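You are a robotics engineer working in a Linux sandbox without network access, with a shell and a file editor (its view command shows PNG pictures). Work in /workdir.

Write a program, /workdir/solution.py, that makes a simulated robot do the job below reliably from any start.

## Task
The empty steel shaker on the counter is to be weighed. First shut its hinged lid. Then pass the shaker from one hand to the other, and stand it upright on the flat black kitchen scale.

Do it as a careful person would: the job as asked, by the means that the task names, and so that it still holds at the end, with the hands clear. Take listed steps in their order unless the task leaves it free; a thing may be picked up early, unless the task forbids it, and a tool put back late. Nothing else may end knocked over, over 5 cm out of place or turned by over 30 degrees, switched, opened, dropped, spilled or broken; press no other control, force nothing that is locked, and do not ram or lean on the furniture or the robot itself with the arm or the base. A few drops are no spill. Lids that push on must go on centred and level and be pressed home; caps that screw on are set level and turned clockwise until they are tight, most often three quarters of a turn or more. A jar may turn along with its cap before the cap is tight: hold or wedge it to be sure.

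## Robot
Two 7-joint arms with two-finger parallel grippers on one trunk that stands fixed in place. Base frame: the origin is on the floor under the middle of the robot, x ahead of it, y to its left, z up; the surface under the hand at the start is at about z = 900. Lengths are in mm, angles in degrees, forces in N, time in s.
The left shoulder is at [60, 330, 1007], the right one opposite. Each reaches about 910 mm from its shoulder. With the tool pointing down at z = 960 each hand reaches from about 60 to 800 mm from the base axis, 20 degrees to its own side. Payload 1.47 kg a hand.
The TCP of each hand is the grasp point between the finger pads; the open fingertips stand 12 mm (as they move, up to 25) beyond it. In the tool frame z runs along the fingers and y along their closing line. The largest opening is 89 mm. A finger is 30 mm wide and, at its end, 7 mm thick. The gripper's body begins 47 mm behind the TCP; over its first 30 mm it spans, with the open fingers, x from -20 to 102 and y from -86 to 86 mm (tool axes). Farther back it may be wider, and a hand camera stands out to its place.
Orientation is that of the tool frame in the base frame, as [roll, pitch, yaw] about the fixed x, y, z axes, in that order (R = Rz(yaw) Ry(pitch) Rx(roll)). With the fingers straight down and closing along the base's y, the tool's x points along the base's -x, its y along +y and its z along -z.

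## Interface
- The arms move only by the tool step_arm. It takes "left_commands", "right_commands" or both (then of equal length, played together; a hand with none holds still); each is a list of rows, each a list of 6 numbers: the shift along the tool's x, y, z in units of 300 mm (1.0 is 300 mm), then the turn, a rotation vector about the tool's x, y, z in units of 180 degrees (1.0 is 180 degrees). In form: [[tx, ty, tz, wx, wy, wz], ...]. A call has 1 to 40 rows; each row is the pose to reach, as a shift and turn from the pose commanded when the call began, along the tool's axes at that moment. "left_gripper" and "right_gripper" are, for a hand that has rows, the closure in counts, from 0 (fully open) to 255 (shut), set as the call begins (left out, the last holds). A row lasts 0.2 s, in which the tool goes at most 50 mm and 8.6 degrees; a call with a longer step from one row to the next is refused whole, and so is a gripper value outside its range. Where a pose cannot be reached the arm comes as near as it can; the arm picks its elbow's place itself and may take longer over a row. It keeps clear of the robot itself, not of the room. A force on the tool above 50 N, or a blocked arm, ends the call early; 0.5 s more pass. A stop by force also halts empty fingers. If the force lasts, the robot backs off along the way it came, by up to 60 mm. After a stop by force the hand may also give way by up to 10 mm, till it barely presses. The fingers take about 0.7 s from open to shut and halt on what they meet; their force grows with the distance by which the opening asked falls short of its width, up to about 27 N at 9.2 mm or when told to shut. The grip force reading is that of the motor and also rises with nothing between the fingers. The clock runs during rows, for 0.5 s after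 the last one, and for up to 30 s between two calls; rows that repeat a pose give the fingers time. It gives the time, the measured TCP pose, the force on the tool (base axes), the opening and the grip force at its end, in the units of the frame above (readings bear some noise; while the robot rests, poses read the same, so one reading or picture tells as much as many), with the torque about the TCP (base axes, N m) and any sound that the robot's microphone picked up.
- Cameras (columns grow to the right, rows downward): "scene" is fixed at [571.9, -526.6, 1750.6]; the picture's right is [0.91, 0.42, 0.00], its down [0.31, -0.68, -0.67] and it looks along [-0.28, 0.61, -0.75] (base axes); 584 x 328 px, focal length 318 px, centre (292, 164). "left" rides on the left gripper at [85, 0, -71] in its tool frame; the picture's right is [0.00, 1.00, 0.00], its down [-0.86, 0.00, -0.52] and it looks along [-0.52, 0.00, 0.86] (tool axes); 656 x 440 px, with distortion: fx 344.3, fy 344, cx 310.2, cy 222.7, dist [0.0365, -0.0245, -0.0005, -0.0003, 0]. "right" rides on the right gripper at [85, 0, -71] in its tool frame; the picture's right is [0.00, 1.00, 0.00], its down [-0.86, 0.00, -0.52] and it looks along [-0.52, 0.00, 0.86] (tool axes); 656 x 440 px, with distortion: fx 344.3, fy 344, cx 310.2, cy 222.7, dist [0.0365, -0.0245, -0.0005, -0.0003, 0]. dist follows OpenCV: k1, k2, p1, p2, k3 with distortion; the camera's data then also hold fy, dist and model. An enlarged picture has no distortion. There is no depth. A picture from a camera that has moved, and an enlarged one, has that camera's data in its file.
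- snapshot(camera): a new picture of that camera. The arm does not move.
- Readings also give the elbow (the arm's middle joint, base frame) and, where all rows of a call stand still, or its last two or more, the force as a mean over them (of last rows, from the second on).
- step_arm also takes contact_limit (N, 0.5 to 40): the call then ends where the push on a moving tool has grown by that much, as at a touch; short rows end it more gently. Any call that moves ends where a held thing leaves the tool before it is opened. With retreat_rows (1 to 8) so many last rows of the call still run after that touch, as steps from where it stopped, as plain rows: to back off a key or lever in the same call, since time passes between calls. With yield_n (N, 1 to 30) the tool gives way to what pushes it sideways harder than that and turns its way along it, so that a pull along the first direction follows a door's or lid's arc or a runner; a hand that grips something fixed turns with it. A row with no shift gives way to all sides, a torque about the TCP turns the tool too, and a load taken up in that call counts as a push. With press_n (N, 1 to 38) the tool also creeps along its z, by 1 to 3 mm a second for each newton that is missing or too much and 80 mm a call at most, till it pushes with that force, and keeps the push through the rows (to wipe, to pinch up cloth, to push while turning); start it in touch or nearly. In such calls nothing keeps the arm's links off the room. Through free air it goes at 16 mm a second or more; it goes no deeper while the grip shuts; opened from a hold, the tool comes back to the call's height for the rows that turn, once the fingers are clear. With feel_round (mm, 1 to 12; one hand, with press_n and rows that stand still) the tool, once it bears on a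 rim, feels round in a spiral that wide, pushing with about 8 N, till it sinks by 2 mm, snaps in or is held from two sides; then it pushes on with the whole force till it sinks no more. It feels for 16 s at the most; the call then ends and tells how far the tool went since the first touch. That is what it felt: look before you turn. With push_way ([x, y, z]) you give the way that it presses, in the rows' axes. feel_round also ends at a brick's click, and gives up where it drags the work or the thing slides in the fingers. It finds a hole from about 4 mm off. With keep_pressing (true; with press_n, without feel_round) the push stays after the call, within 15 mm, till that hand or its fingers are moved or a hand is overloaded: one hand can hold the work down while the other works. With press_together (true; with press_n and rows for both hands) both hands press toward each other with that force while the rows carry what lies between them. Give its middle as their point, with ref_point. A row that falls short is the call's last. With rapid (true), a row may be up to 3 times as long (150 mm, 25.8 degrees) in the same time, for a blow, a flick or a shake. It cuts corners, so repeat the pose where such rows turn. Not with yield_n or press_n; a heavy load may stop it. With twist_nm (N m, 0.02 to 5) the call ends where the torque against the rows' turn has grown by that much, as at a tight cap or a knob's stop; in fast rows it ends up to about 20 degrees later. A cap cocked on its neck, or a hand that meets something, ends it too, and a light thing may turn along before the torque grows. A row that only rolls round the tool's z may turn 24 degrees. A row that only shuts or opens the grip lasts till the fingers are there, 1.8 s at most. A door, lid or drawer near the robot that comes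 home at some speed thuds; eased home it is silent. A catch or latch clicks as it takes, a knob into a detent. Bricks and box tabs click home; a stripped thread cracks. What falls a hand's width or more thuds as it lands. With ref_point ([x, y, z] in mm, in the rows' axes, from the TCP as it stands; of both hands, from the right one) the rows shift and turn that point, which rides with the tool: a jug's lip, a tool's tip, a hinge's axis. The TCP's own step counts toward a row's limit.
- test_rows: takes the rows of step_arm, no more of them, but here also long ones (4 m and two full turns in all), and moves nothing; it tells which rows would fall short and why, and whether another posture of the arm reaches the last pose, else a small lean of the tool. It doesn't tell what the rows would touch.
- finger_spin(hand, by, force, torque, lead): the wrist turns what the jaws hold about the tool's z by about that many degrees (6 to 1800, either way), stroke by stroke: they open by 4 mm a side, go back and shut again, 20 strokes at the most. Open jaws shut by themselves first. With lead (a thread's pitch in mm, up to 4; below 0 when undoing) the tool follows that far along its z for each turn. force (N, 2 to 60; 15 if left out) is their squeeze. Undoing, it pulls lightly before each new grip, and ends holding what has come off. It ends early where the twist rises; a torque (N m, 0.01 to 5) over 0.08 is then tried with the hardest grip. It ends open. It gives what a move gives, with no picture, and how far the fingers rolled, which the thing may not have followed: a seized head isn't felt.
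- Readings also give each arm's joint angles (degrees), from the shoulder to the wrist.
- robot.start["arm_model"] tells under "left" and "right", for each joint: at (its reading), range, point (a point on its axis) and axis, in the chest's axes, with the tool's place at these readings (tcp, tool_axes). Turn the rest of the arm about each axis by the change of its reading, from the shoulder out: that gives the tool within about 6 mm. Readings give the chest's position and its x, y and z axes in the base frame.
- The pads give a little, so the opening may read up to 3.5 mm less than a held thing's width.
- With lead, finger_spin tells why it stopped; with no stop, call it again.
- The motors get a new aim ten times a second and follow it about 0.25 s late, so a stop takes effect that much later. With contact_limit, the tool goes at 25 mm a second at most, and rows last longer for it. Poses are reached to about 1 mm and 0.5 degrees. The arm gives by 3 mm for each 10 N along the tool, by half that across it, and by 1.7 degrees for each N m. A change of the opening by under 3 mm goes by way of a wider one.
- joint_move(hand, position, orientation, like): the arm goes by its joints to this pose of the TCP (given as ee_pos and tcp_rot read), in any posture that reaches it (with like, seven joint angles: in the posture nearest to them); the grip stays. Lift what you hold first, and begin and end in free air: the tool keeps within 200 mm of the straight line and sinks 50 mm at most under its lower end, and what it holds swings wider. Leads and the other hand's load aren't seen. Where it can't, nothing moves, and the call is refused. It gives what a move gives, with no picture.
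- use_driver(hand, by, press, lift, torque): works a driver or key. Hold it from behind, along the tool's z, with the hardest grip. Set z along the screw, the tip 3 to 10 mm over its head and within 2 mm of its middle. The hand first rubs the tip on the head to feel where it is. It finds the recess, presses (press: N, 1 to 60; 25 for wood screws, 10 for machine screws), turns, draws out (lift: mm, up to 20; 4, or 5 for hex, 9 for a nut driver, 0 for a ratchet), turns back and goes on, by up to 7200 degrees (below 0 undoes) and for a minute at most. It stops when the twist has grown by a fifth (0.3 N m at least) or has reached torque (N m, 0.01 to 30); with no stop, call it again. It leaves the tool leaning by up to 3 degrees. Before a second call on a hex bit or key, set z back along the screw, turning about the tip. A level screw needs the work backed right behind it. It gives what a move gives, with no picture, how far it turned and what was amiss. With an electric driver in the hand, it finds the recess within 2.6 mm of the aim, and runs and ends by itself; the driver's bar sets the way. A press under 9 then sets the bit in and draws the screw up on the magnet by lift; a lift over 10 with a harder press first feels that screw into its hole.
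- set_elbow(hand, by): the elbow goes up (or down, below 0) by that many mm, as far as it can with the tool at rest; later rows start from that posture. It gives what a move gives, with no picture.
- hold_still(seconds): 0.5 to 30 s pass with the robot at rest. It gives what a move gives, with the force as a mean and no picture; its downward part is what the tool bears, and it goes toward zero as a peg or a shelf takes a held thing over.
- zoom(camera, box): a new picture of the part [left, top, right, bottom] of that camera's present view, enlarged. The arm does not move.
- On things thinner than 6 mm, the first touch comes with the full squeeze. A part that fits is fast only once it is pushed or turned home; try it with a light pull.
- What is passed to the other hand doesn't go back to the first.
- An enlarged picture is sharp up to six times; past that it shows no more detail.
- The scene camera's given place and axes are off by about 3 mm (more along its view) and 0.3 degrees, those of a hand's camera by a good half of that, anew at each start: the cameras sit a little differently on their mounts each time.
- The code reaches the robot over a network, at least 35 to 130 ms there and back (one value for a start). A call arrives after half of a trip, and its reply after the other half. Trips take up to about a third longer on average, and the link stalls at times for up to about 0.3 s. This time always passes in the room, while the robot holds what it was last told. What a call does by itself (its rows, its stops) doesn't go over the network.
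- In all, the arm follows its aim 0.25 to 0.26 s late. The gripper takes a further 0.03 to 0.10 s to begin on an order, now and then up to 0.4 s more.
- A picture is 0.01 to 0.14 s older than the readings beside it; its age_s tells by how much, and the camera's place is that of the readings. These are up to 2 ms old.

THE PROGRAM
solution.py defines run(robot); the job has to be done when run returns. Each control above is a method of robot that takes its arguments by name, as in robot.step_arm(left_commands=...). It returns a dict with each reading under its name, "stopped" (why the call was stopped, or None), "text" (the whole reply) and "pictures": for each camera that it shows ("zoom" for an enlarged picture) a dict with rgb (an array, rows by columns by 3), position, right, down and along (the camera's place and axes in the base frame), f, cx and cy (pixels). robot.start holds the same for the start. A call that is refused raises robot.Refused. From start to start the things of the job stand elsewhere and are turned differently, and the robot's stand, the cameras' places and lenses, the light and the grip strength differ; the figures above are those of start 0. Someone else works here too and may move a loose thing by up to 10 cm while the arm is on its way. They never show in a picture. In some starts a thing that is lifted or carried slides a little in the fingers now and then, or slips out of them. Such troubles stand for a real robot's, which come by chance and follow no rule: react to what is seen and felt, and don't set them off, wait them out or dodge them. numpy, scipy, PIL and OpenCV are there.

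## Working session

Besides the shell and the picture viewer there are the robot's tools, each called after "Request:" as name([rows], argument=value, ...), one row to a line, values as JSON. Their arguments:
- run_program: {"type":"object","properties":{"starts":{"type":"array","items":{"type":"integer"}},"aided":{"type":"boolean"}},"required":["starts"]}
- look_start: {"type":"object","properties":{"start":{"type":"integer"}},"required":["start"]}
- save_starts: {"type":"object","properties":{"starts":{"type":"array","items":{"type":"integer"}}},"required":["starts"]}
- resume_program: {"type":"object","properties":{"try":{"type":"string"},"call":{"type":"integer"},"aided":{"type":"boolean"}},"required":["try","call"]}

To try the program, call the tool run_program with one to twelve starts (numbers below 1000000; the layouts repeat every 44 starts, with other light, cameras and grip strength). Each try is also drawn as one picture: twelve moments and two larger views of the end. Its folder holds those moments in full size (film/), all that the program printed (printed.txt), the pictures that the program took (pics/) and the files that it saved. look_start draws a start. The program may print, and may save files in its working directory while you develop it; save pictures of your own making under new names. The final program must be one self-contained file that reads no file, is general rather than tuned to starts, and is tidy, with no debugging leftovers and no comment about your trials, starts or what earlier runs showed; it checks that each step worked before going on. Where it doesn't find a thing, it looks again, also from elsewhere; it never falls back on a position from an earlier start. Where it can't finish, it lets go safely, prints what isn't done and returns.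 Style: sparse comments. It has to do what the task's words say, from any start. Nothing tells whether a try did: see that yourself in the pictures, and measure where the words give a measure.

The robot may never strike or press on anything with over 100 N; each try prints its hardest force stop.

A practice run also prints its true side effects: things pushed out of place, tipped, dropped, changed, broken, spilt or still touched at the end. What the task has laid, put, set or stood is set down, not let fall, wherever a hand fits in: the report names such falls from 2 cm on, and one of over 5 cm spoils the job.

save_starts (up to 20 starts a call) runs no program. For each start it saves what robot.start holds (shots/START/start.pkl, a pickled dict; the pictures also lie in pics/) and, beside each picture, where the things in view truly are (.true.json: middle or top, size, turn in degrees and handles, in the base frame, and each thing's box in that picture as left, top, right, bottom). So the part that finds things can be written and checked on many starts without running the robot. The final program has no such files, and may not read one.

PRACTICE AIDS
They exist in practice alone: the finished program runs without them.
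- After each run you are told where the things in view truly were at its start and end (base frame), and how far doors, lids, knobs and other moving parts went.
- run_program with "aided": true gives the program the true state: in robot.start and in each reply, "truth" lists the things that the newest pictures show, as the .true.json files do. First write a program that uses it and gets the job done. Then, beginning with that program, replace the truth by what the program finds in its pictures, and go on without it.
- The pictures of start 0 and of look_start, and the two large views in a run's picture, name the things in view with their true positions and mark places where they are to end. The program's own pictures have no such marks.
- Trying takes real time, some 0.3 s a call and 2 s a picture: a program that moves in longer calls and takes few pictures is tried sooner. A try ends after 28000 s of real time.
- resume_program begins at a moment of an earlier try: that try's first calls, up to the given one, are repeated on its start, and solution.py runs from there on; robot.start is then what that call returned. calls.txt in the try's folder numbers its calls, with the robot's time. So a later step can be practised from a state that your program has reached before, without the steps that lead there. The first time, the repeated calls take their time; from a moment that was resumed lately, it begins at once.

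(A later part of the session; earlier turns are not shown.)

```bash
cd /workdir; sed -n 481,1000p solution.py
```

```text
        return tool_frame(self.rig.reading, self.name)

    @property
    def width(self):
        return self.rig.reading[self.name + "_grip_width"]

    @property
    def force(self):
        return self.rig.reading[self.name + "_contact_force"]

    @property
    def load(self):
        return -self.force[2]

    def bearing(self, tool):
        return heading(backed_off(tool, WRIST_BACK).origin - self.shoulder)

    def spare_reach(self, tool):
        x, y, z = backed_off(tool, WRIST_BACK).into(self.shoulder)
        return ARM_LENGTH - np.hypot(np.hypot(x, y) - WRIST_SIDE, z)

    def leaning(self, tools, pivots):
        """The poses, all leaned about their pivots as far as the farthest one needs to be in reach."""
        hinge = toward(self.bearing(tools[0]) - 90)
        for angle in range(0, 41, 2):
            leaned = [about(pivot, angle * hinge) @ tool for tool, pivot in zip(tools, pivots)]
            if min(map(self.spare_reach, leaned)) > 15:
                break
        return leaned

    def order(self, rows, opening=None, **options):
        options[self.name + "_commands"] = np.array(rows, float).tolist()
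        if opening is not None:
            options[self.name + "_gripper"] = round(255 * (1 - opening / OPEN))
        return self.rig.step(**options)

    def grip(self, opening):
        self.order(np.zeros((1, 6)), opening)

    def waypoints(self, goals, unwind):
        """Rows of position, lean and spin; with unwind the spin goes the way that the wrist's range allows."""
        spin = self.bearing(self.tool) + self.roll_sign * self.rig.reading[self.name + "_joint angles"][6]
        rows = []
        for tool in (self.tool, *goals):
            lean, wanted = lean_and_spin(tool.axes)
            spin += wrap(wanted - spin)
            roll = spin - self.bearing(tool)
            if rows and unwind and abs(roll) > 183:
                spin += wrap(roll) - roll
            rows.append([*tool.origin, *lean, spin])
        return np.array(rows)

    def move(self, *goals, step=35.0, unwind=False, **options):
        """Goes through the poses with an eased start and end; False if it was stopped."""
        knots = self.waypoints(goals, unwind)
        legs = np.diff(knots, axis=0)
        legs = np.maximum(np.linalg.norm(legs[:, :3], axis=1) / step, np.linalg.norm(legs[:, 3:], axis=1) / 7.0)
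        marks = np.r_[0, np.cumsum(legs + 1e-6)]
        count = int(np.ceil(marks[-1])) + 2
        pace = np.minimum(np.minimum(np.arange(1, count + 1), np.arange(count, 0, -1)), 3)
        path = np.array([np.interp(np.cumsum(pace) / pace.sum() * marks[-1], marks, k) for k in knots.T]).T
        poses = [tool_at(p[:3], p[5], p[3:5]) for p in path]
        base = self.tool
        for first in range(0, count, 40):
            part = poses[first:first + 40]
            if not self.order([step_row(base.inverse() @ pose) for pose in part], **options):
                return False
            base = part[-1]
        return True

    def go(self, *goals, **options):
        """A move through free air, which has to arrive; a blocked hand goes back."""
        start = self.tool
        self.move(*goals, **options)
        if distance(self.tool, goals[-1]) > 8 and np.linalg.norm(self.force) < 15:
            self.move(goals[-1], **options)
        if distance(self.tool, goals[-1]) > 25:
            if np.linalg.norm(self.force) > 5:
                self.move(start, **options)
            raise Trouble(f"the {self.name} hand did not get where it was sent")

    def feel_to(self, goal, limit=6.0):
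        """A slow, exact move that gives up at a touch."""
        free = self.move(goal, step=6, contact_limit=limit)
        if free and np.linalg.norm(self.tool.origin - goal.origin) > 1.2:
            free = self.move(goal, step=6, contact_limit=limit)
        return free and np.linalg.norm(self.tool.origin - goal.origin) < 4


# ---------------------------------------------------------------- the job

CARRY_HEIGHT = 42.0
LEAST_WEIGHT = 4.0
POST_WIDTH, BLOCK_WIDTH = 32.0, 42.0
PRESS_POINT = np.array([-50.0, 0.0, 131.0])
MOST_PRESS = 24.0
MOST_SLANT = 44.0
TOE, HEEL = np.array([-45.0, 0.0, 0.0]), np.array([97.0, 0.0, 0.0])
GOOD_MATCH = 0.55
SURVEY_SPOTS = ((340, 200), (300, 420), (420, 280))
LOOKOUTS = ((-30, 190, 290), (-140, 230, 340), (40, 270, 300))


def over_shaker(x, z):
    """Tool pose in the shaker's frame: fingers down, astride the handle, camera on the can's side."""
    return tool_at((x, 0.0, z), 180.0)


def behind_handle(x, z, slant):
    """Tool pose in the shaker's frame: fingers slanting in from the handle's side, camera underneath."""
    return tool_at((x, 0.0, z), 0.0, (0.0, slant))


def clear(sighting):
    return sighting.match > GOOD_MATCH and sighting.seen > 60


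def around(frame, half=150.0):
    return [(c - half, c + half) for c in frame.origin[:2]]


def with_middle_at(point, yaw):
    return upright(point - turn(yaw * UP) @ SHAKER_MIDDLE, yaw)


class Job:
    def __init__(self, robot):
        self.rig = Rig(robot)
        self.arms = [Arm(self.rig, name) for name in HANDS]
        self.giver = self.taker = self.holder = None
        self.shaker = self.lid = self.scale = self.in_hand = None
        self.latched = self.passed = self.placed = False

    # ---- finding things

    def survey(self):
        views = [self.rig.view(camera, self.rig.reading) for camera in CAMERAS]
        for spot in (*SURVEY_SPOTS, None):
            shaker, scale = search_shaker(views), search_scale(views)
            if clear(shaker) and clear(scale):
                break
            if spot is None:
                raise Trouble("the scale was not found" if clear(shaker) else "the shaker was not found")
            for arm in sorted(self.arms, key=lambda a: a.side * a.tool.origin[1]):
                arm.go(Frame((spot[0], arm.side * spot[1], COUNTER + 370), arm.tool.axes))
            views = self.rig.look(*CAMERAS)
        self.shaker, self.lid, self.scale = shaker.frame, LID_OPEN, scale.frame
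        self.giver, self.taker = self.arms if self.shaker.origin[1] > self.scale.origin[1] else self.arms[::-1]

    def watch(self, arm, point, lookout=LOOKOUTS[0]):
        """Points the hand's camera at a spot on the counter, from the hand's own side."""
        tool = tool_at(point + np.multiply(lookout, (1, arm.side, 1)), arm.side * 90, (-arm.side * 10, 0))
        arm.go(*arm.leaning([tool], [point]), unwind=True, opening=OPEN)

    def ever_wider(self, arm, cameras, thing):
        """Views and where to search them: near the thing's last place, then anywhere and from elsewhere."""
        yield self.rig.look(*cameras), around(thing)
        yield self.rig.look(*CAMERAS), around(thing)
        for lookout in LOOKOUTS[::-1]:
            self.watch(arm, thing.origin, lookout)
            yield self.rig.look(*CAMERAS), WORK_AREA

    def find_scale(self, arm, slack=0.0):
        """Finds the scale again; its known place stands if it is seen within slack of it."""
        for views, area in self.ever_wider(arm, (arm.name,) if self.holder else HANDS, self.scale):
            for view in views:
                view.blocks.append((self.shaker, [BLOCK, POST, ((-42, -42, 0), (42, 42, 135))]))
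            found = refine(views, scale_outline, Sighting(self.scale), STANDING)
            if found.match < 0.75:
                found = search_scale(views, area)
            if clear(found):
                if distance(found.frame, self.scale) > slack:
                    self.scale = found.frame
                return
        raise Trouble("the scale was lost from sight")

    def find_shaker(self, arm):
        """Finds the shaker standing free: on the counter or, once passed, on the scale or across its edge."""
        lids = (0.0,) if self.latched else (LID_OPEN, LID_AJAR, LID_ON_CATCH, 0.0)
        for views, area in self.ever_wider(arm, HANDS if self.passed else (arm.name,), self.shaker):
            found = search_shaker(views, area, COUNTER, lids)
            if self.passed:
                on_scale = search_shaker(views, around(self.scale, 100), COUNTER + SCALE[2], lids)
                found = max(found, on_scale, key=merit)
                askew = track_shaker(views, found.frame.shifted(15 * UP), LOOSE)
                if askew.frame.tilt > 4:
                    found = max(found, askew, key=merit)
            if clear(found):
                self.shaker, self.lid = found.frame, found.lid
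                return
        raise Trouble("the shaker was not found standing")

    def inspect(self):
        """Looks at the shaker from just above it, until it is seen where it was expected."""
        arm = self.giver
        for _ in range(5):
            expected = self.shaker
            tool = expected @ over_shaker(-10, 300 if self.lid > LID_ON_CATCH else 235)
            tool, = arm.leaning([tool], [expected.out((0, 0, 120))])
            arm.go(tool, unwind=True, opening=OPEN)
            self.find_shaker(arm)
            if distance(expected, self.shaker) < 15:
                if distance(arm.tool, tool) > 25:
                    arm.go(tool, unwind=True)
                return
        raise Trouble("the shaker was never seen twice in the same place")

    def still_there(self, arm):
        cameras = HANDS if self.passed else (arm.name,)
        freedom = LOOSE if self.shaker.tilt > 1 else STANDING
        found = refine(self.rig.look(*cameras), shaker_outline, Sighting(self.shaker), freedom)
        there = found.match > GOOD_MATCH and distance(found.frame, self.shaker) < 7
        if there:
            self.shaker = found.frame
        return there

    # ---- the lid

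    def fingertip_poses(self, points):
        tools = [self.shaker @ over_shaker(x, z + FINGERTIP) for x, _, z in points]
        return self.giver.leaning(tools, self.shaker.out(points))

    def tip_lid(self):
        """Sweeps the shut fingers against the lid's back until it lies on its catch."""
        sweep = [HINGE + turn((0, angle, 0)) @ (-85, 0, 4) + (10, 0, 0) for angle in (90, 75, 60, 45)]
        above, *stroke, away = self.fingertip_poses([(112, 0, 275), (112, 0, 218), *sweep, (0, 0, 275)])
        self.giver.go(above, opening=SHUT)
        if self.giver.move(*stroke, step=8, contact_limit=8):
            self.giver.go(away)
        else:
            self.giver.go(backed_off(self.giver.tool, 60))

    def ease_home(self):
        """Pushes on in small steps, finer once the catch yields; True at its click."""
        arm, touch = self.giver, self.giver.tool
        for _ in range(40):
            depth = 1.0 if touch.into(arm.tool.origin)[2] < 3 else 0.3
            free = arm.order([step_row(upright(part * depth * UP, 0)) for part in (0.5, 1)])
            if "click" in self.rig.reading["text"]:
                return True
            if not free or -arm.load > MOST_PRESS:
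                break
        return False

    def press_lid(self):
        """Presses the lid into its catch; True if it was heard, or both felt and seen, to be home."""
        arm, before = self.giver, self.shaker
        high, near, deep = self.fingertip_poses([PRESS_POINT + rise * UP for rise in (70, 30, -6)])
        arm.go(high, near, opening=SHUT)
        clicked = level = False
        if not arm.move(deep, step=3, contact_limit=3):
            clicked = self.ease_home()
            level = before.into(arm.tool.out((0, 0, FINGERTIP)))[2] < PRESS_POINT[2] + 5
        arm.go(high)
        self.inspect()
        return clicked or (level and self.lid == 0 and distance(before, self.shaker) < 8)

    def shut_lid(self):
        self.inspect()
        for _ in range(7):
            if self.lid > LID_ON_CATCH:
                self.tip_lid()
                self.inspect()
            elif self.press_lid():
                self.latched = True
                return
        raise Trouble("the lid's catch did not take")

    # ---- holding and carrying

    def take_hold(self, arm):
        self.holder, self.in_hand = arm, arm.tool.inverse() @ self.shaker

    def move_held(self, *goals, **options):
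        free = self.holder.move(*goals, **options)
        self.shaker = self.holder.tool @ self.in_hand
        return free and self.holder.load > LEAST_WEIGHT

    def level_under(self, point):
        over_scale = (np.abs(self.scale.into(point)[:2]) < SCALE[:2]).all()
        return COUNTER + SCALE[2] * over_scale

    def landing(self):
        """Where the held shaker will stand once it is lowered onto its toe and rocked flat."""
        toe, yaw = self.shaker.out(TOE), self.shaker.yaw
        return upright(np.r_[toe[:2], self.level_under(toe)] - TOE[0] * toward(yaw), yaw)

    def check_hold(self):
        """Measures how the shaker sits in the fingers; True if it hangs clear of what is under it."""
        if self.holder.width < POST_WIDTH - 6:
            return False
        found = track_shaker(self.rig.look(*HANDS), self.shaker)
        if not clear(found):
            return False
        self.shaker = found.frame
        self.take_hold(self.holder)
        return all(point[2] > self.level_under(point) + 5 for point in self.shaker.out([TOE, HEEL]))

    def pick_up(self, arm, grip):
        """Takes the standing shaker by the post under its hinge and lifts it."""
        poised = self.shaker @ backed_off(grip, 70)
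        arm.go(*arm.leaning([poised], [poised.origin]), opening=70)
        if not self.still_there(arm):
            return False
        if arm.feel_to(self.shaker @ grip) and self.still_there(arm):
            arm.grip(SHUT)
            if abs(arm.width - POST_WIDTH) < 3:
                self.take_hold(arm)
                rise = COUNTER + CARRY_HEIGHT - self.shaker.origin[2]
                if self.move_held(arm.tool.shifted(rise * UP), step=8):
                    return True
                self.set_down()
                return False
            arm.grip(70)
        arm.go(backed_off(arm.tool, 75), step=20)
        return False

    def carrying_pose(self, spot, yaw):
        """The tool pose that holds the shaker over the spot, as level as the hand's own slant allows."""
        shaker = with_middle_at(np.r_[spot[:2], COUNTER + CARRY_HEIGHT], yaw)
        tool = shaker @ self.in_hand.inverse()
        droop = max(np.linalg.norm(lean_and_spin(tool.axes)[0]) - MOST_SLANT, 0)
        return (about(shaker.out(TOE), -droop * shaker.axes[:, 1]) @ tool).shifted(-min(droop, 12) * UP)

    def carry(self, spot, yaw):
        """Levels the shaker and takes it over the spot, stopping as soon as the load changes."""
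        here = self.carrying_pose(self.landing().out(SHAKER_MIDDLE), self.shaker.yaw)
        return self.move_held(here, self.carrying_pose(spot, yaw), step=15, unwind=True, contact_limit=5)

    def set_down(self):
        """Lowers the shaker until what is under it bears it, lets go and backs off."""
        arm, landing = self.holder, self.landing()
        on_toe = arm.tool.shifted(landing.out(TOE) - self.shaker.out(TOE))
        flat = Frame(landing.out(self.shaker.into(arm.tool.origin)), arm.tool.axes)
        way = [on_toe, flat, flat.shifted((COUNTER - 5 - landing.origin[2]) * UP)]
        for _ in range(3):
            way = [pose for pose in way if pose.origin[2] < arm.tool.origin[2]]
            if not way or arm.width < POST_WIDTH - 6:
                break
            self.move_held(*way, step=2, contact_limit=max(arm.load, 0) + 2)
            if arm.tool.origin[2] < flat.origin[2] + 3:
                break
        arm.grip(OPEN)
        self.holder, self.shaker = None, landing
        arm.go(backed_off(arm.tool, 80), step=20)

    # ---- the hand-over

    def meeting_point(self):
        """The spot over bare counter nearest to the scale that the giver reaches with ease."""
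        side = self.giver.side
        corners = self.scale.out([(x * SCALE[0], y * SCALE[1], 0) for x in (-1, 1) for y in (-1, 1)])
        nearest = (side * corners[:, 1]).max() + 105
        spots = [(min(self.scale.origin[0], 500), side * y) for y in np.arange(nearest, nearest + 300, 10)]
        reach = [self.giver.spare_reach(tool_at((x, y - 35 * side, COUNTER + 235), 90 * side)) for x, y in spots]
        return np.array(spots[np.argmax(np.minimum(reach, 20))])

    def reach_round(self, grip):
        """Puts the taker's open fingers round the handle, following it if it shifts."""
        for _ in range(3):
            aim = self.shaker @ grip
            if not (self.taker.feel_to(aim) and self.check_hold()):
                return False
            if np.linalg.norm(self.shaker.out(grip.origin) - aim.origin) < 5:
                return True
        return False

    def hand_over(self, most_tilt):
        giver, taker = self.giver, self.taker
        if not self.check_hold() or self.shaker.tilt > most_tilt:
            return False
        grip = behind_handle(70.5, 46.0, 42 + 0.7 * self.shaker.tilt)
        taker.go(self.shaker @ backed_off(grip, 150), self.shaker @ backed_off(grip, 75), opening=OPEN)
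        if self.check_hold() and self.reach_round(grip):
            taker.grip(SHUT)
            if abs(taker.width - BLOCK_WIDTH) < 3 and self.check_hold():
                self.take_hold(taker)
                giver.grip(70)
                self.passed = True
                giver.go(backed_off(giver.tool, 75), step=20)
                return True
            taker.grip(OPEN)
        taker.go(backed_off(taker.tool, 80), step=20)
        return False

    def pass_shaker(self):
        for attempt in range(8):
            if self.pick_up(self.giver, over_shaker(59.5, 110.0)):
                self.find_scale(self.taker)
                if self.carry(self.meeting_point(), 90 * self.taker.side) and self.hand_over(8 + 3 * attempt):
                    return
                self.watch(self.taker, self.scale.origin)
                self.check_hold()
                self.set_down()
            self.inspect()
        raise Trouble("the shaker could not be handed over")

    # ---- the scale

    def bring_over_pan(self):
        """Carries the shaker until it is seen hanging over the pan's middle, or the hold fails."""
        for attempt in range(5):
            if not self.check_hold() or self.shaker.tilt > 15:
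                return
            middle = self.landing().out(SHAKER_MIDDLE)
            if np.linalg.norm((self.scale.out(PAN) - middle)[:2]) < 40:
                self.find_scale(self.giver, slack=8)
            if np.linalg.norm((self.scale.out(PAN) - middle)[:2]) < 3 + 2 * attempt:
                return
            yaw = self.scale.yaw + 90 * round(wrap(90 * self.taker.side - self.scale.yaw) / 90)
            self.move_held(self.carrying_pose(middle, self.shaker.yaw), step=6)
            self.carry(self.scale.out(PAN), yaw)
        self.check_hold()

    def stands_on_pan(self):
        self.watch(self.taker, self.shaker.out(SHAKER_MIDDLE))
        self.find_shaker(self.taker)
        self.find_scale(self.taker)
        off = self.scale.into(self.shaker.out(SHAKER_MIDDLE)) - PAN
        return np.abs(off[:2]).max() < 14 and abs(off[2]) < 5 and self.shaker.tilt < 4

    def place(self):
        self.watch(self.giver, np.r_[(self.shaker.origin + self.scale.origin)[:2] / 2, COUNTER])
        for _ in range(8):
            if self.holder or self.pick_up(self.taker, behind_handle(71.0, 112.0, 35.0)):
                self.bring_over_pan()
                self.set_down()
            if self.stands_on_pan():
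                self.placed = True
                return
        raise Trouble("the shaker could not be stood on the pan")

    def work(self):
        self.survey()
        self.watch(self.taker, self.scale.origin)
        self.shut_lid()
        self.pass_shaker()
        self.place()

    def let_go(self):
        if self.holder:
            self.set_down()
        for arm in self.arms:
            if arm.tool.origin[2] < COUNTER + 220:
                arm.grip(OPEN)
                arm.move(backed_off(arm.tool, 120), step=10, contact_limit=15)

    def undone(self):
        steps = (("shutting the lid", self.latched), ("passing the shaker to the other hand", self.passed),
                 ("standing it on the scale", self.placed))
        return ", ".join(name for name, done in steps if not done)


def run(robot):
    job = Job(robot)
    try:
        job.work()
    except (Trouble, robot.Refused) as trouble:
        print(f"Not done: {job.undone()} ({trouble}).")
        try:
            job.let_go()
        except (Trouble, robot.Refused) as more:
            print(f"The hands could not be fully withdrawn ({more}).")
    else:
        print("Done: the lid is shut, and the shaker has changed hands and stands on the scale.")
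```

Request:
run_program(starts=[32,33,34,35,36,37,38,39,40,41,42,43], aided=false)

```text
start 32: the program ran to its end; ended at 206 s after 140 calls; force stops 0; side effects: none; picture: runs/019_start32/film.png
truly, at the start (base frame, mm): shaker lid middle [445.0, 341.0, 1088.0], turned to 100.0 degrees (shut 0.0, open 100.0); steel shaker middle [418.0, 320.0, 965.0], turned 39.0 degrees; kitchen scale pan top [385.0, -200.0, 918.0], turned -90.0 degrees; kitchen scale tare button middle [281.0, -255.0, 919.0], slid to -0.0 (shut 0.0, open 2.0); kitchen scale middle [367.0, -200.0, 909.0], turned -90.0 degrees
truly, at the end (base frame, mm): shaker lid middle [385.0, -182.0, 1045.0], turned to -0.0 degrees (shut 0.0, open 100.0); steel shaker middle [385.0, -201.0, 983.0], turned -90.0 degrees; kitchen scale tare button middle [281.0, -255.0, 919.0], slid to -0.0 (shut 0.0, open 2.0); kitchen scale middle [367.0, -200.0, 909.0], turned -90.0 degrees; lane three send button middle [607.0, 120.0, 902.0], slid to -0.0 (shut 0.0, open 2.0); sponge middle [370.0, -660.0, 916.0]; lane five send button middle [629.0, -344.0, 902.0], slid to -0.0 (shut 0.0, open 2.0)
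truly, parts that move: shaker lid turns from 0 (shut) to 100 (open) degrees: 100 at the start, -0 to 100 on the way, -0 at the end; kitchen scale tare button slides from 0 (shut) to 2 (open) mm: -0 at the start, -0 to -0 on the way, -0 at the end; lane five send button slides from 0 (shut) to 2 (open) mm: -0 at the start, -0 to -0 on the way, -0 at the end; lane three send button slides from 0 (shut) to 2 (open) mm: -0 at the start, -0 to -0 on the way, -0 at the end; lane two send button slides from 0 (shut) to 2 (open) mm: -0 at the start, -0 to -0 on the way, -0 at the end; lane one send button slides from 0 (shut) to 2 (open) mm: -0 at the start, -0 to -0 on the way, -0 at the end; lane four send button slides from 0 (shut) to 2 (open) mm: -0 at the start, -0 to -0 on the way, -0 at the end
Done: the lid is shut, and the shaker has changed hands and stands on the scale.

start 33: the program ran to its end; ended at 187 s after 128 calls; force stops 0; side effects: none; picture: runs/019_start33/film.png
truly, at the start (base frame, mm): shaker lid middle [512.0, 190.0, 1088.0], turned to 100.0 degrees (shut 0.0, open 100.0); steel shaker middle [484.0, 211.0, 965.0], turned -36.0 degrees; kitchen scale pan top [508.0, -261.0, 918.0], turned -90.0 degrees; kitchen scale tare button middle [404.0, -316.0, 919.0], slid to -0.0 (shut 0.0, open 2.0); kitchen scale middle [490.0, -261.0, 909.0], turned -90.0 degrees
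truly, at the end (base frame, mm): shaker lid middle [508.0, -243.0, 1045.0], turned to -0.0 degrees (shut 0.0, open 100.0); steel shaker middle [508.0, -263.0, 983.0], turned -90.0 degrees; kitchen scale tare button middle [404.0, -316.0, 919.0], slid to -0.0 (shut 0.0, open 2.0); sponge middle [420.0, -610.0, 916.0]; kitchen scale middle [490.0, -261.0, 909.0], turned -90.0 degrees; lane three send button middle [657.0, 170.0, 902.0], slid to -0.0 (shut 0.0, open 2.0); lane four send button middle [661.0, -62.0, 902.0], slid to -0.0 (shut 0.0, open 2.0); lane six send button middle [713.0, -527.0, 902.0], slid to -0.0 (shut 0.0, open 2.0); lane five send button middle [679.0, -294.0, 902.0], slid to -0.0 (shut 0.0, open 2.0); sugar syrup pump middle [715.0, -810.0, 1093.0], slid to -0.0 (shut 0.0, open 18.0)
truly, parts that move: shaker lid turns from 0 (shut) to 100 (open) degrees: 100 at the start, -0 to 100 on the way, -0 at the end; kitchen scale tare button slides from 0 (shut) to 2 (open) mm: -0 at the start, -0 to -0 on the way, -0 at the end; lane five send button slides from 0 (shut) to 2 (open) mm: -0 at the start, -0 to -0 on the way, -0 at the end; lane six send button slides from 0 (shut) to 2 (open) mm: -0 at the start, -0 to -0 on the way, -0 at the end; lane three send button slides from 0 (shut) to 2 (open) mm: -0 at the start, -0 to -0 on the way, -0 at the end; lane two send button slides from 0 (shut) to 2 (open) mm: -0 at the start, -0 to -0 on the way, -0 at the end; lane four send button slides from 0 (shut) to 2 (open) mm: -0 at the start, -0 to -0 on the way, -0 at the end; sugar syrup pump slides from 0 (shut) to 18 (open) mm: -0 at the start, -0 to -0 on the way, -0 at the end
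Done: the lid is shut, and the shaker has changed hands and stands on the scale.

start 34: the program ran to its end; ended at 125 s after 70 calls; force stops 0; side effects: none; picture: runs/019_start34/film.png
truly, at the start (base frame, mm): shaker lid middle [402.0, -121.0, 1088.0], turned to 100.0 degrees (shut 0.0, open 100.0); steel shaker middle [388.0, -90.0, 965.0], turned -66.0 degrees; kitchen scale pan top [508.0, -325.0, 918.0], turned -90.0 degrees; lane three send button middle [657.0, 120.0, 902.0], slid to -0.0 (shut 0.0, open 2.0); kitchen scale tare button middle [404.0, -380.0, 919.0], slid to -0.0 (shut 0.0, open 2.0); lane four send button middle [661.0, -112.0, 902.0], slid to -0.0 (shut 0.0, open 2.0); kitchen scale middle [490.0, -325.0, 909.0], turned -90.0 degrees
truly, at the end (base frame, mm): shaker lid middle [509.0, -305.0, 1045.0], turned to -0.0 degrees (shut 0.0, open 100.0); steel shaker middle [509.0, -325.0, 983.0], turned -90.0 degrees; kitchen scale tare button middle [404.0, -380.0, 919.0], slid to -0.0 (shut 0.0, open 2.0); sponge middle [420.0, -660.0, 916.0]; kitchen scale middle [490.0, -325.0, 909.0], turned -90.0 degrees; lane three send button middle [657.0, 120.0, 902.0], slid to -0.0 (shut 0.0, open 2.0); lane four send button middle [661.0, -112.0, 902.0], slid to -0.0 (shut 0.0, open 2.0); lane six send button middle [713.0, -577.0, 902.0], slid to -0.0 (shut 0.0, open 2.0); lane five send button middle [679.0, -344.0, 902.0], slid to -0.0 (shut 0.0, open 2.0)
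truly, parts that move: shaker lid turns from 0 (shut) to 100 (open) degrees: 100 at the start, -0 to 100 on the way, -0 at the end; lane three send button slides from 0 (shut) to 2 (open) mm: -0 at the start, -0 to -0 on the way, -0 at the end; kitchen scale tare button slides from 0 (shut) to 2 (open) mm: -0 at the start, -0 to -0 on the way, -0 at the end; lane four send button slides from 0 (shut) to 2 (open) mm: -0 at the start, -0 to -0 on the way, -0 at the end; lane six send button slides from 0 (shut) to 2 (open) mm: -0 at the start, -0 to -0 on the way, -0 at the end; lane five send button slides from 0 (shut) to 2 (open) mm: -0 at the start, -0 to -0 on the way, -0 at the end; lane two send button slides from 0 (shut) to 2 (open) mm: -0 at the start, -0 to -0 on the way, -0 at the end
Done: the lid is shut, and the shaker has changed hands and stands on the scale.

start 35: the program ran to its end; ended at 115 s after 66 calls; force stops 0; side effects: none; picture: runs/019_start35/film.png
truly, at the start (base frame, mm): shaker lid middle [529.0, 282.0, 1088.0], turned to 100.0 degrees (shut 0.0, open 100.0); steel shaker middle [498.0, 266.0, 965.0], turned 27.0 degrees; kitchen scale pan top [508.0, -26.0, 918.0], turned -90.0 degrees; kitchen scale tare button middle [404.0, -81.0, 919.0], slid to -0.0 (shut 0.0, open 2.0); kitchen scale middle [490.0, -26.0, 909.0], turned -90.0 degrees
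truly, at the end (base frame, mm): shaker lid middle [508.0, -2.0, 1045.0], turned to -0.0 degrees (shut 0.0, open 100.0); steel shaker middle [508.0, -22.0, 983.0], turned -90.0 degrees; kitchen scale tare button middle [404.0, -81.0, 919.0], slid to -0.0 (shut 0.0, open 2.0); kitchen scale middle [490.0, -26.0, 909.0], turned -90.0 degrees; lane two send button middle [671.0, 352.0, 902.0], slid to -0.0 (shut 0.0, open 2.0); lane four send button middle [661.0, -112.0, 902.0], slid to -0.0 (shut 0.0, open 2.0); lane three send button middle [657.0, 120.0, 902.0], slid to -0.0 (shut 0.0, open 2.0); lane five send button middle [679.0, -344.0, 902.0], slid to -0.0 (shut 0.0, open 2.0)
truly, parts that move: shaker lid turns from 0 (shut) to 100 (open) degrees: 100 at the start, -0 to 100 on the way, -0 at the end; kitchen scale tare button slides from 0 (shut) to 2 (open) mm: -0 at the start, -0 to -0 on the way, -0 at the end; lane four send button slides from 0 (shut) to 2 (open) mm: -0 at the start, -0 to -0 on the way, -0 at the end; lane five send button slides from 0 (shut) to 2 (open) mm: -0 at the start, -0 to -0 on the way, -0 at the end; lane two send button slides from 0 (shut) to 2 (open) mm: -0 at the start, -0 to -0 on the way, -0 at the end; lane three send button slides from 0 (shut) to 2 (open) mm: -0 at the start, -0 to -0 on the way, -0 at the end; lane one send button slides from 0 (shut) to 2 (open) mm: -0 at the start, -0 to -0 on the way, -0 at the end
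Done: the lid is shut, and the shaker has changed hands and stands on the scale.

start 36: the program ran to its end; ended at 137 s after 83 calls; force stops 0; side effects: none; picture: runs/019_start36/film.png
truly, at the start (base frame, mm): shaker lid middle [536.0, 259.0, 1088.0], turned to 100.0 degrees (shut 0.0, open 100.0); steel shaker middle [508.0, 278.0, 965.0], turned -35.0 degrees; kitchen scale pan top [458.0, 29.0, 918.0], turned -90.0 degrees; kitchen scale tare button middle [354.0, -26.0, 919.0], slid to -0.0 (shut 0.0, open 2.0); kitchen scale middle [440.0, 29.0, 909.0], turned -90.0 degrees
truly, at the end (base frame, mm): shaker lid middle [458.0, 47.0, 1045.0], turned to -0.0 degrees (shut 0.0, open 100.0); steel shaker middle [458.0, 28.0, 983.0], turned -90.0 degrees; kitchen scale tare button middle [354.0, -26.0, 919.0], slid to -0.0 (shut 0.0, open 2.0); kitchen scale middle [440.0, 29.0, 909.0], turned -90.0 degrees; lane three send button middle [607.0, 220.0, 902.0], slid to -0.0 (shut 0.0, open 2.0); lane five send button middle [629.0, -244.0, 902.0], slid to -0.0 (shut 0.0, open 2.0); lane two send button middle [621.0, 452.0, 902.0], slid to -0.0 (shut 0.0, open 2.0); lane four send button middle [611.0, -12.0, 902.0], slid to -0.0 (shut 0.0, open 2.0)
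truly, parts that move: shaker lid turns from 0 (shut) to 100 (open) degrees: 100 at the start, -0 to 100 on the way, -0 at the end; kitchen scale tare button slides from 0 (shut) to 2 (open) mm: -0 at the start, -0 to -0 on the way, -0 at the end; lane five send button slides from 0 (shut) to 2 (open) mm: -0 at the start, -0 to -0 on the way, -0 at the end; lane four send button slides from 0 (shut) to 2 (open) mm: -0 at the start, -0 to -0 on the way, -0 at the end; lane three send button slides from 0 (shut) to 2 (open) mm: -0 at the start, -0 to -0 on the way, -0 at the end; lane two send button slides from 0 (shut) to 2 (open) mm: -0 at the start, -0 to -0 on the way, -0 at the end
Done: the lid is shut, and the shaker has changed hands and stands on the scale.

start 37: the program ran to its end; ended at 121 s after 69 calls; force stops 0; side effects: none; picture: runs/019_start37/film.png
truly, at the start (base frame, mm): shaker lid middle [573.0, 277.0, 1088.0], turned to 100.0 degrees (shut 0.0, open 100.0); steel shaker middle [553.0, 249.0, 965.0], turned 54.0 degrees; kitchen scale pan top [558.0, -162.0, 918.0], turned -90.0 degrees; kitchen scale tare button middle [454.0, -217.0, 919.0], slid to -0.0 (shut 0.0, open 2.0); kitchen scale middle [540.0, -162.0, 909.0], turned -90.0 degrees
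truly, at the end (base frame, mm): shaker lid middle [558.0, -141.0, 1045.0], turned to -0.0 degrees (shut 0.0, open 100.0); steel shaker middle [558.0, -160.0, 983.0], turned -90.0 degrees; kitchen scale tare button middle [454.0, -217.0, 919.0], slid to -0.0 (shut 0.0, open 2.0); kitchen scale middle [540.0, -162.0, 909.0], turned -90.0 degrees; sponge middle [470.0, -560.0, 916.0]; lane three send button middle [707.0, 220.0, 902.0], slid to -0.0 (shut 0.0, open 2.0); lane five send button middle [729.0, -244.0, 902.0], slid to -0.0 (shut 0.0, open 2.0); lane four send button middle [711.0, -12.0, 902.0], slid to -0.0 (shut 0.0, open 2.0); lane six send button middle [763.0, -477.0, 902.0], slid to -0.0 (shut 0.0, open 2.0)
truly, parts that move: shaker lid turns from 0 (shut) to 100 (open) degrees: 100 at the start, -0 to 100 on the way, -0 at the end; kitchen scale tare button slides from 0 (shut) to 2 (open) mm: -0 at the start, -0 to -0 on the way, -0 at the end; lane five send button slides from 0 (shut) to 2 (open) mm: -0 at the start, -0 to -0 on the way, -0 at the end; lane six send button slides from 0 (shut) to 2 (open) mm: -0 at the start, -0 to -0 on the way, -0 at the end; lane three send button slides from 0 (shut) to 2 (open) mm: -0 at the start, -0 to -0 on the way, -0 at the end; lane four send button slides from 0 (shut) to 2 (open) mm: -0 at the start, -0 to -0 on the way, -0 at the end; lane two send button slides from 0 (shut) to 2 (open) mm: -0 at the start, -0 to -0 on the way, -0 at the end
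Done: the lid is shut, and the shaker has changed hands and stands on the scale.

start 38: the program ran to its end; ended at 75 s after 45 calls; force stops 0; side effects: none; picture: runs/019_start38/film.png
truly, at the start (base frame, mm): shaker lid middle [701.0, 276.0, 1088.0], turned to 100.0 degrees (shut 0.0, open 100.0); steel shaker middle [677.0, 252.0, 965.0], turned 43.0 degrees; kitchen scale pan top [658.0, -206.0, 918.0], turned -90.0 degrees
truly, at the end (base frame, mm): shaker lid middle [688.0, 183.0, 1027.0], turned to -0.0 degrees (shut 0.0, open 100.0); steel shaker middle [705.0, 193.0, 965.0], turned 30.0 degrees; kitchen scale pan top [658.0, -206.0, 918.0], turned -90.0 degrees; lane two send button middle [821.0, 252.0, 902.0], slid to -0.0 (shut 0.0, open 2.0); lane three send button middle [807.0, 20.0, 902.0], slid to -0.0 (shut 0.0, open 2.0); kitchen scale tare button middle [554.0, -261.0, 919.0], slid to -0.0 (shut 0.0, open 2.0); lane one send button middle [850.0, 486.0, 902.0], slid to -0.0 (shut 0.0, open 2.0); kitchen scale middle [640.0, -206.0, 909.0], turned -90.0 degrees; plastic cup middle [710.0, 560.0, 944.0], turned 10.0 degrees; plastic cup middle [600.0, 560.0, 944.0], turned -90.0 degrees; lane five send button middle [829.0, -444.0, 902.0], slid to -0.0 (shut 0.0, open 2.0); lane four send button middle [811.0, -212.0, 902.0], slid to -0.0 (shut 0.0, open 2.0); plastic cup middle [670.0, 650.0, 944.0], turned -40.0 degrees
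truly, parts that move: shaker lid turns from 0 (shut) to 100 (open) degrees: 100 at the start, -0 to 100 on the way, -0 at the end; kitchen scale tare button slides from 0 (shut) to 2 (open) mm: -0 at the start, -0 to -0 on the way, -0 at the end; lane five send button slides from 0 (shut) to 2 (open) mm: -0 at the start, -0 to -0 on the way, -0 at the end; lane four send button slides from 0 (shut) to 2 (open) mm: -0 at the start, -0 to -0 on the way, -0 at the end; lane two send button slides from 0 (shut) to 2 (open) mm: -0 at the start, -0 to -0 on the way, -0 at the end; lane three send button slides from 0 (shut) to 2 (open) mm: -0 at the start, -0 to -0 on the way, -0 at the end; lane one send button slides from 0 (shut) to 2 (open) mm: -0 at the start, -0 to -0 on the way, -0 at the end
Not done: passing the shaker to the other hand, standing it on the scale (the left hand did not get where it was sent).

start 39: the program ran to its end; ended at 106 s after 65 calls; force stops 0; side effects: none; picture: runs/019_start39/film.png
truly, at the start (base frame, mm): shaker lid middle [399.0, 217.0, 1033.0], turned to 6.9 degrees (shut 0.0, open 100.0); steel shaker middle [387.0, 233.0, 965.0], turned 127.0 degrees; kitchen scale pan top [508.0, -255.0, 918.0], turned -90.0 degrees; kitchen scale tare button middle [404.0, -310.0, 919.0], slid to -0.0 (shut 0.0, open 2.0); kitchen scale middle [490.0, -255.0, 909.0], turned -90.0 degrees; lane five send button middle [679.0, -344.0, 902.0], slid to -0.0 (shut 0.0, open 2.0)
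truly, at the end (base frame, mm): shaker lid middle [509.0, -233.0, 1045.0], turned to -0.0 degrees (shut 0.0, open 100.0); steel shaker middle [509.0, -253.0, 983.0], turned -90.0 degrees; kitchen scale tare button middle [404.0, -310.0, 919.0], slid to -0.0 (shut 0.0, open 2.0); lane three send button middle [657.0, 120.0, 902.0], slid to -0.0 (shut 0.0, open 2.0); kitchen scale middle [490.0, -255.0, 909.0], turned -90.0 degrees; sponge middle [420.0, -660.0, 916.0]; lane five send button middle [679.0, -344.0, 902.0], slid to -0.0 (shut 0.0, open 2.0); lane four send button middle [661.0, -111.0, 902.0], slid to -0.0 (shut 0.0, open 2.0); lane six send button middle [713.0, -577.0, 902.0], slid to -0.0 (shut 0.0, open 2.0); lane two send button middle [671.0, 352.0, 902.0], slid to -0.0 (shut 0.0, open 2.0)
truly, parts that move: shaker lid turns from 0 (shut) to 100 (open) degrees: 6.9 at the start, -0 to 6.9 on the way, -0 at the end; kitchen scale tare button slides from 0 (shut) to 2 (open) mm: -0 at the start, -0 to -0 on the way, -0 at the end; lane five send button slides from 0 (shut) to 2 (open) mm: -0 at the start, -0 to -0 on the way, -0 at the end; lane six send button slides from 0 (shut) to 2 (open) mm: -0 at the start, -0 to -0 on the way, -0 at the end; lane three send button slides from 0 (shut) to 2 (open) mm: -0 at the start, -0 to -0 on the way, -0 at the end; lane two send button slides from 0 (shut) to 2 (open) mm: -0 at the start, -0 to -0 on the way, -0 at the end; lane four send button slides from 0 (shut) to 2 (open) mm: -0 at the start, -0 to -0 on the way, -0 at the end; lane one send button slides from 0 (shut) to 2 (open) mm: -0 at the start, -0 to -0 on the way, -0 at the end
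Done: the lid is shut, and the shaker has changed hands and stands on the scale.

start 40: the program ran to its end; ended at 122 s after 75 calls; force stops 0; side effects: none; picture: runs/019_start40/film.png
truly, at the start (base frame, mm): shaker lid middle [458.0, 118.0, 1088.0], turned to 100.0 degrees (shut 0.0, open 100.0); steel shaker middle [424.0, 120.0, 965.0], turned -4.0 degrees; kitchen scale pan top [508.0, -41.0, 918.0], turned -90.0 degrees; kitchen scale tare button middle [404.0, -96.0, 919.0], slid to -0.0 (shut 0.0, open 2.0); kitchen scale middle [490.0, -41.0, 909.0], turned -90.0 degrees
truly, at the end (base frame, mm): shaker lid middle [509.0, -19.0, 1045.0], turned to -0.0 degrees (shut 0.0, open 100.0); steel shaker middle [509.0, -39.0, 983.0], turned -91.0 degrees; kitchen scale tare button middle [404.0, -96.0, 919.0], slid to -0.0 (shut 0.0, open 2.0); lane three send button middle [657.0, 220.0, 902.0], slid to -0.0 (shut 0.0, open 2.0); kitchen scale middle [490.0, -41.0, 909.0], turned -90.0 degrees; lane five send button middle [679.0, -244.0, 902.0], slid to -0.0 (shut 0.0, open 2.0); lane two send button middle [671.0, 452.0, 902.0], slid to -0.0 (shut 0.0, open 2.0); lane four send button middle [661.0, -12.0, 902.0], slid to -0.0 (shut 0.0, open 2.0); sponge middle [420.0, -560.0, 916.0]
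truly, parts that move: shaker lid turns from 0 (shut) to 100 (open) degrees: 100 at the start, -0 to 100 on the way, -0 at the end; kitchen scale tare button slides from 0 (shut) to 2 (open) mm: -0 at the start, -0 to -0 on the way, -0 at the end; lane five send button slides from 0 (shut) to 2 (open) mm: -0 at the start, -0 to -0 on the way, -0 at the end; lane four send button slides from 0 (shut) to 2 (open) mm: -0 at the start, -0 to -0 on the way, -0 at the end; lane three send button slides from 0 (shut) to 2 (open) mm: -0 at the start, -0 to -0 on the way, -0 at the end; lane two send button slides from 0 (shut) to 2 (open) mm: -0 at the start, -0 to -0 on the way, -0 at the end; lane six send button slides from 0 (shut) to 2 (open) mm: -0 at the start, -0 to -0 on the way, -0 at the end
Done: the lid is shut, and the shaker has changed hands and stands on the scale.

start 41: the program ran to its end; ended at 128 s after 72 calls; force stops 1, the hardest at 50 N; side effects: none; picture: runs/019_start41/film.png
truly, at the start (base frame, mm): shaker lid middle [705.0, 235.0, 1088.0], turned to 100.0 degrees (shut 0.0, open 100.0); steel shaker middle [671.0, 232.0, 965.0], turned 5.0 degrees; kitchen scale pan top [658.0, -268.0, 918.0], turned -90.0 degrees
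truly, at the end (base frame, mm): shaker lid middle [658.0, -249.0, 1045.0], turned to -0.0 degrees (shut 0.0, open 100.0); steel shaker middle [658.0, -268.0, 983.0], turned -90.0 degrees; kitchen scale tare button middle [554.0, -323.0, 919.0], slid to -0.0 (shut 0.0, open 2.0); kitchen scale middle [640.0, -268.0, 909.0], turned -90.0 degrees; sponge middle [570.0, -660.0, 916.0]; lane three send button middle [807.0, 120.0, 902.0], slid to -0.0 (shut 0.0, open 2.0); lane five send button middle [829.0, -344.0, 902.0], slid to -0.0 (shut 0.0, open 2.0); lane six send button middle [863.0, -577.0, 902.0], slid to -0.0 (shut 0.0, open 2.0); lane four send button middle [811.0, -112.0, 902.0], slid to -0.0 (shut 0.0, open 2.0)
truly, parts that move: shaker lid turns from 0 (shut) to 100 (open) degrees: 100 at the start, -0 to 100 on the way, -0 at the end; kitchen scale tare button slides from 0 (shut) to 2 (open) mm: -0 at the start, -0 to -0 on the way, -0 at the end; lane five send button slides from 0 (shut) to 2 (open) mm: -0 at the start, -0 to -0 on the way, -0 at the end; lane six send button slides from 0 (shut) to 2 (open) mm: -0 at the start, -0 to -0 on the way, -0 at the end; lane three send button slides from 0 (shut) to 2 (open) mm: -0 at the start, -0 to -0 on the way, -0 at the end; lane two send button slides from 0 (shut) to 2 (open) mm: -0 at the start, -0 to -0 on the way, -0 at the end; lane four send button slides from 0 (shut) to 2 (open) mm: -0 at the start, -0 to -0 on the way, -0 at the end; lane one send button slides from 0 (shut) to 2 (open) mm: -0 at the start, -0 to -0 on the way, -0 at the end
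Done: the lid is shut, and the shaker has changed hands and stands on the scale.

start 42: the program ran to its end; ended at 119 s after 67 calls; force stops 0; side effects: none; picture: runs/019_start42/film.png
truly, at the start (base frame, mm): shaker lid middle [368.0, -13.0, 1088.0], turned to 100.0 degrees (shut 0.0, open 100.0); steel shaker middle [334.0, -12.0, 965.0], turned -1.0 degrees; kitchen scale pan top [458.0, -353.0, 918.0], turned -90.0 degrees; lane three send button middle [607.0, 120.0, 902.0], slid to -0.0 (shut 0.0, open 2.0); kitchen scale tare button middle [354.0, -408.0, 919.0], slid to -0.0 (shut 0.0, open 2.0); lane four send button middle [611.0, -112.0, 902.0], slid to -0.0 (shut 0.0, open 2.0); kitchen scale middle [440.0, -353.0, 909.0], turned -90.0 degrees
truly, at the end (base frame, mm): shaker lid middle [459.0, -333.0, 1045.0], turned to -0.0 degrees (shut 0.0, open 100.0); steel shaker middle [458.0, -353.0, 983.0], turned -90.0 degrees; sponge middle [370.0, -660.0, 916.0]; kitchen scale tare button middle [354.0, -408.0, 919.0], slid to -0.0 (shut 0.0, open 2.0); kitchen scale middle [440.0, -353.0, 909.0], turned -90.0 degrees; lane three send button middle [607.0, 120.0, 902.0], slid to -0.0 (shut 0.0, open 2.0); lane four send button middle [611.0, -112.0, 902.0], slid to -0.0 (shut 0.0, open 2.0); lane six send button middle [663.0, -577.0, 902.0], slid to -0.0 (shut 0.0, open 2.0); lane five send button middle [629.0, -344.0, 902.0], slid to -0.0 (shut 0.0, open 2.0); coaster middle [400.0, -870.0, 915.0], turned -76.0 degrees; coaster middle [400.0, -870.0, 909.0], turned -83.0 degrees; coaster middle [400.0, -870.0, 903.0], turned -90.0 degrees
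truly, parts that move: shaker lid turns from 0 (shut) to 100 (open) degrees: 100 at the start, -0 to 100 on the way, -0 at the end; lane three send button slides from 0 (shut) to 2 (open) mm: -0 at the start, -0 to -0 on the way, -0 at the end; kitchen scale tare button slides from 0 (shut) to 2 (open) mm: -0 at the start, -0 to -0 on the way, -0 at the end; lane four send button slides from 0 (shut) to 2 (open) mm: -0 at the start, -0 to -0 on the way, -0 at the end; lane six send button slides from 0 (shut) to 2 (open) mm: -0 at the start, -0 to -0 on the way, -0 at the end; lane five send button slides from 0 (shut) to 2 (open) mm: -0 at the start, -0 to -0 on the way, -0 at the end
Done: the lid is shut, and the shaker has changed hands and stands on the scale.

start 43: the program ran to its end; ended at 170 s after 118 calls; force stops 0; side effects: none; picture: runs/019_start43/film.png
truly, at the start (base frame, mm): shaker lid middle [584.0, -30.0, 1088.0], turned to 100.0 degrees (shut 0.0, open 100.0); steel shaker middle [582.0, 4.0, 965.0], turned -87.0 degrees; kitchen scale pan top [508.0, -241.0, 918.0], turned -90.0 degrees; kitchen scale tare button middle [404.0, -296.0, 919.0], slid to -0.0 (shut 0.0, open 2.0)
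truly, at the end (base frame, mm): shaker lid middle [510.0, -224.0, 1045.0], turned to -0.0 degrees (shut 0.0, open 100.0); steel shaker middle [510.0, -243.0, 983.0], turned -90.0 degrees; sponge middle [420.0, -560.0, 916.0]; kitchen scale tare button middle [404.0, -296.0, 919.0], slid to -0.0 (shut 0.0, open 2.0); kitchen scale middle [490.0, -241.0, 909.0], turned -90.0 degrees; lane four send button middle [661.0, -12.0, 902.0], slid to -0.0 (shut 0.0, open 2.0); lane three send button middle [657.0, 220.0, 902.0], slid to -0.0 (shut 0.0, open 2.0); lane six send button middle [713.0, -477.0, 902.0], slid to -0.0 (shut 0.0, open 2.0); lane five send button middle [679.0, -244.0, 902.0], slid to -0.0 (shut 0.0, open 2.0); sugar syrup pump middle [715.0, -760.0, 1093.0], slid to -0.0 (shut 0.0, open 18.0); coaster middle [450.0, -770.0, 915.0], turned -76.0 degrees
truly, parts that move: shaker lid turns from 0 (shut) to 100 (open) degrees: 100 at the start, -0 to 100 on the way, -0 at the end; kitchen scale tare button slides from 0 (shut) to 2 (open) mm: -0 at the start, -0 to -0 on the way, -0 at the end; lane six send button slides from 0 (shut) to 2 (open) mm: -0 at the start, -0 to -0 on the way, -0 at the end; lane five send button slides from 0 (shut) to 2 (open) mm: -0 at the start, -0 to -0 on the way, -0 at the end; sugar syrup pump slides from 0 (shut) to 18 (open) mm: -0 at the start, -0 to -0 on the way, -0 at the end; lane four send button slides from 0 (shut) to 2 (open) mm: -0 at the start, -0 to -0 on the way, -0 at the end; lane three send button slides from 0 (shut) to 2 (open) mm: -0 at the start, -0 to -0 on the way, -0 at the end; lane two send button slides from 0 (shut) to 2 (open) mm: -0 at the start, -0 to -0 on the way, -0 at the end
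Done: the lid is shut, and the shaker has changed hands and stands on the scale.
```

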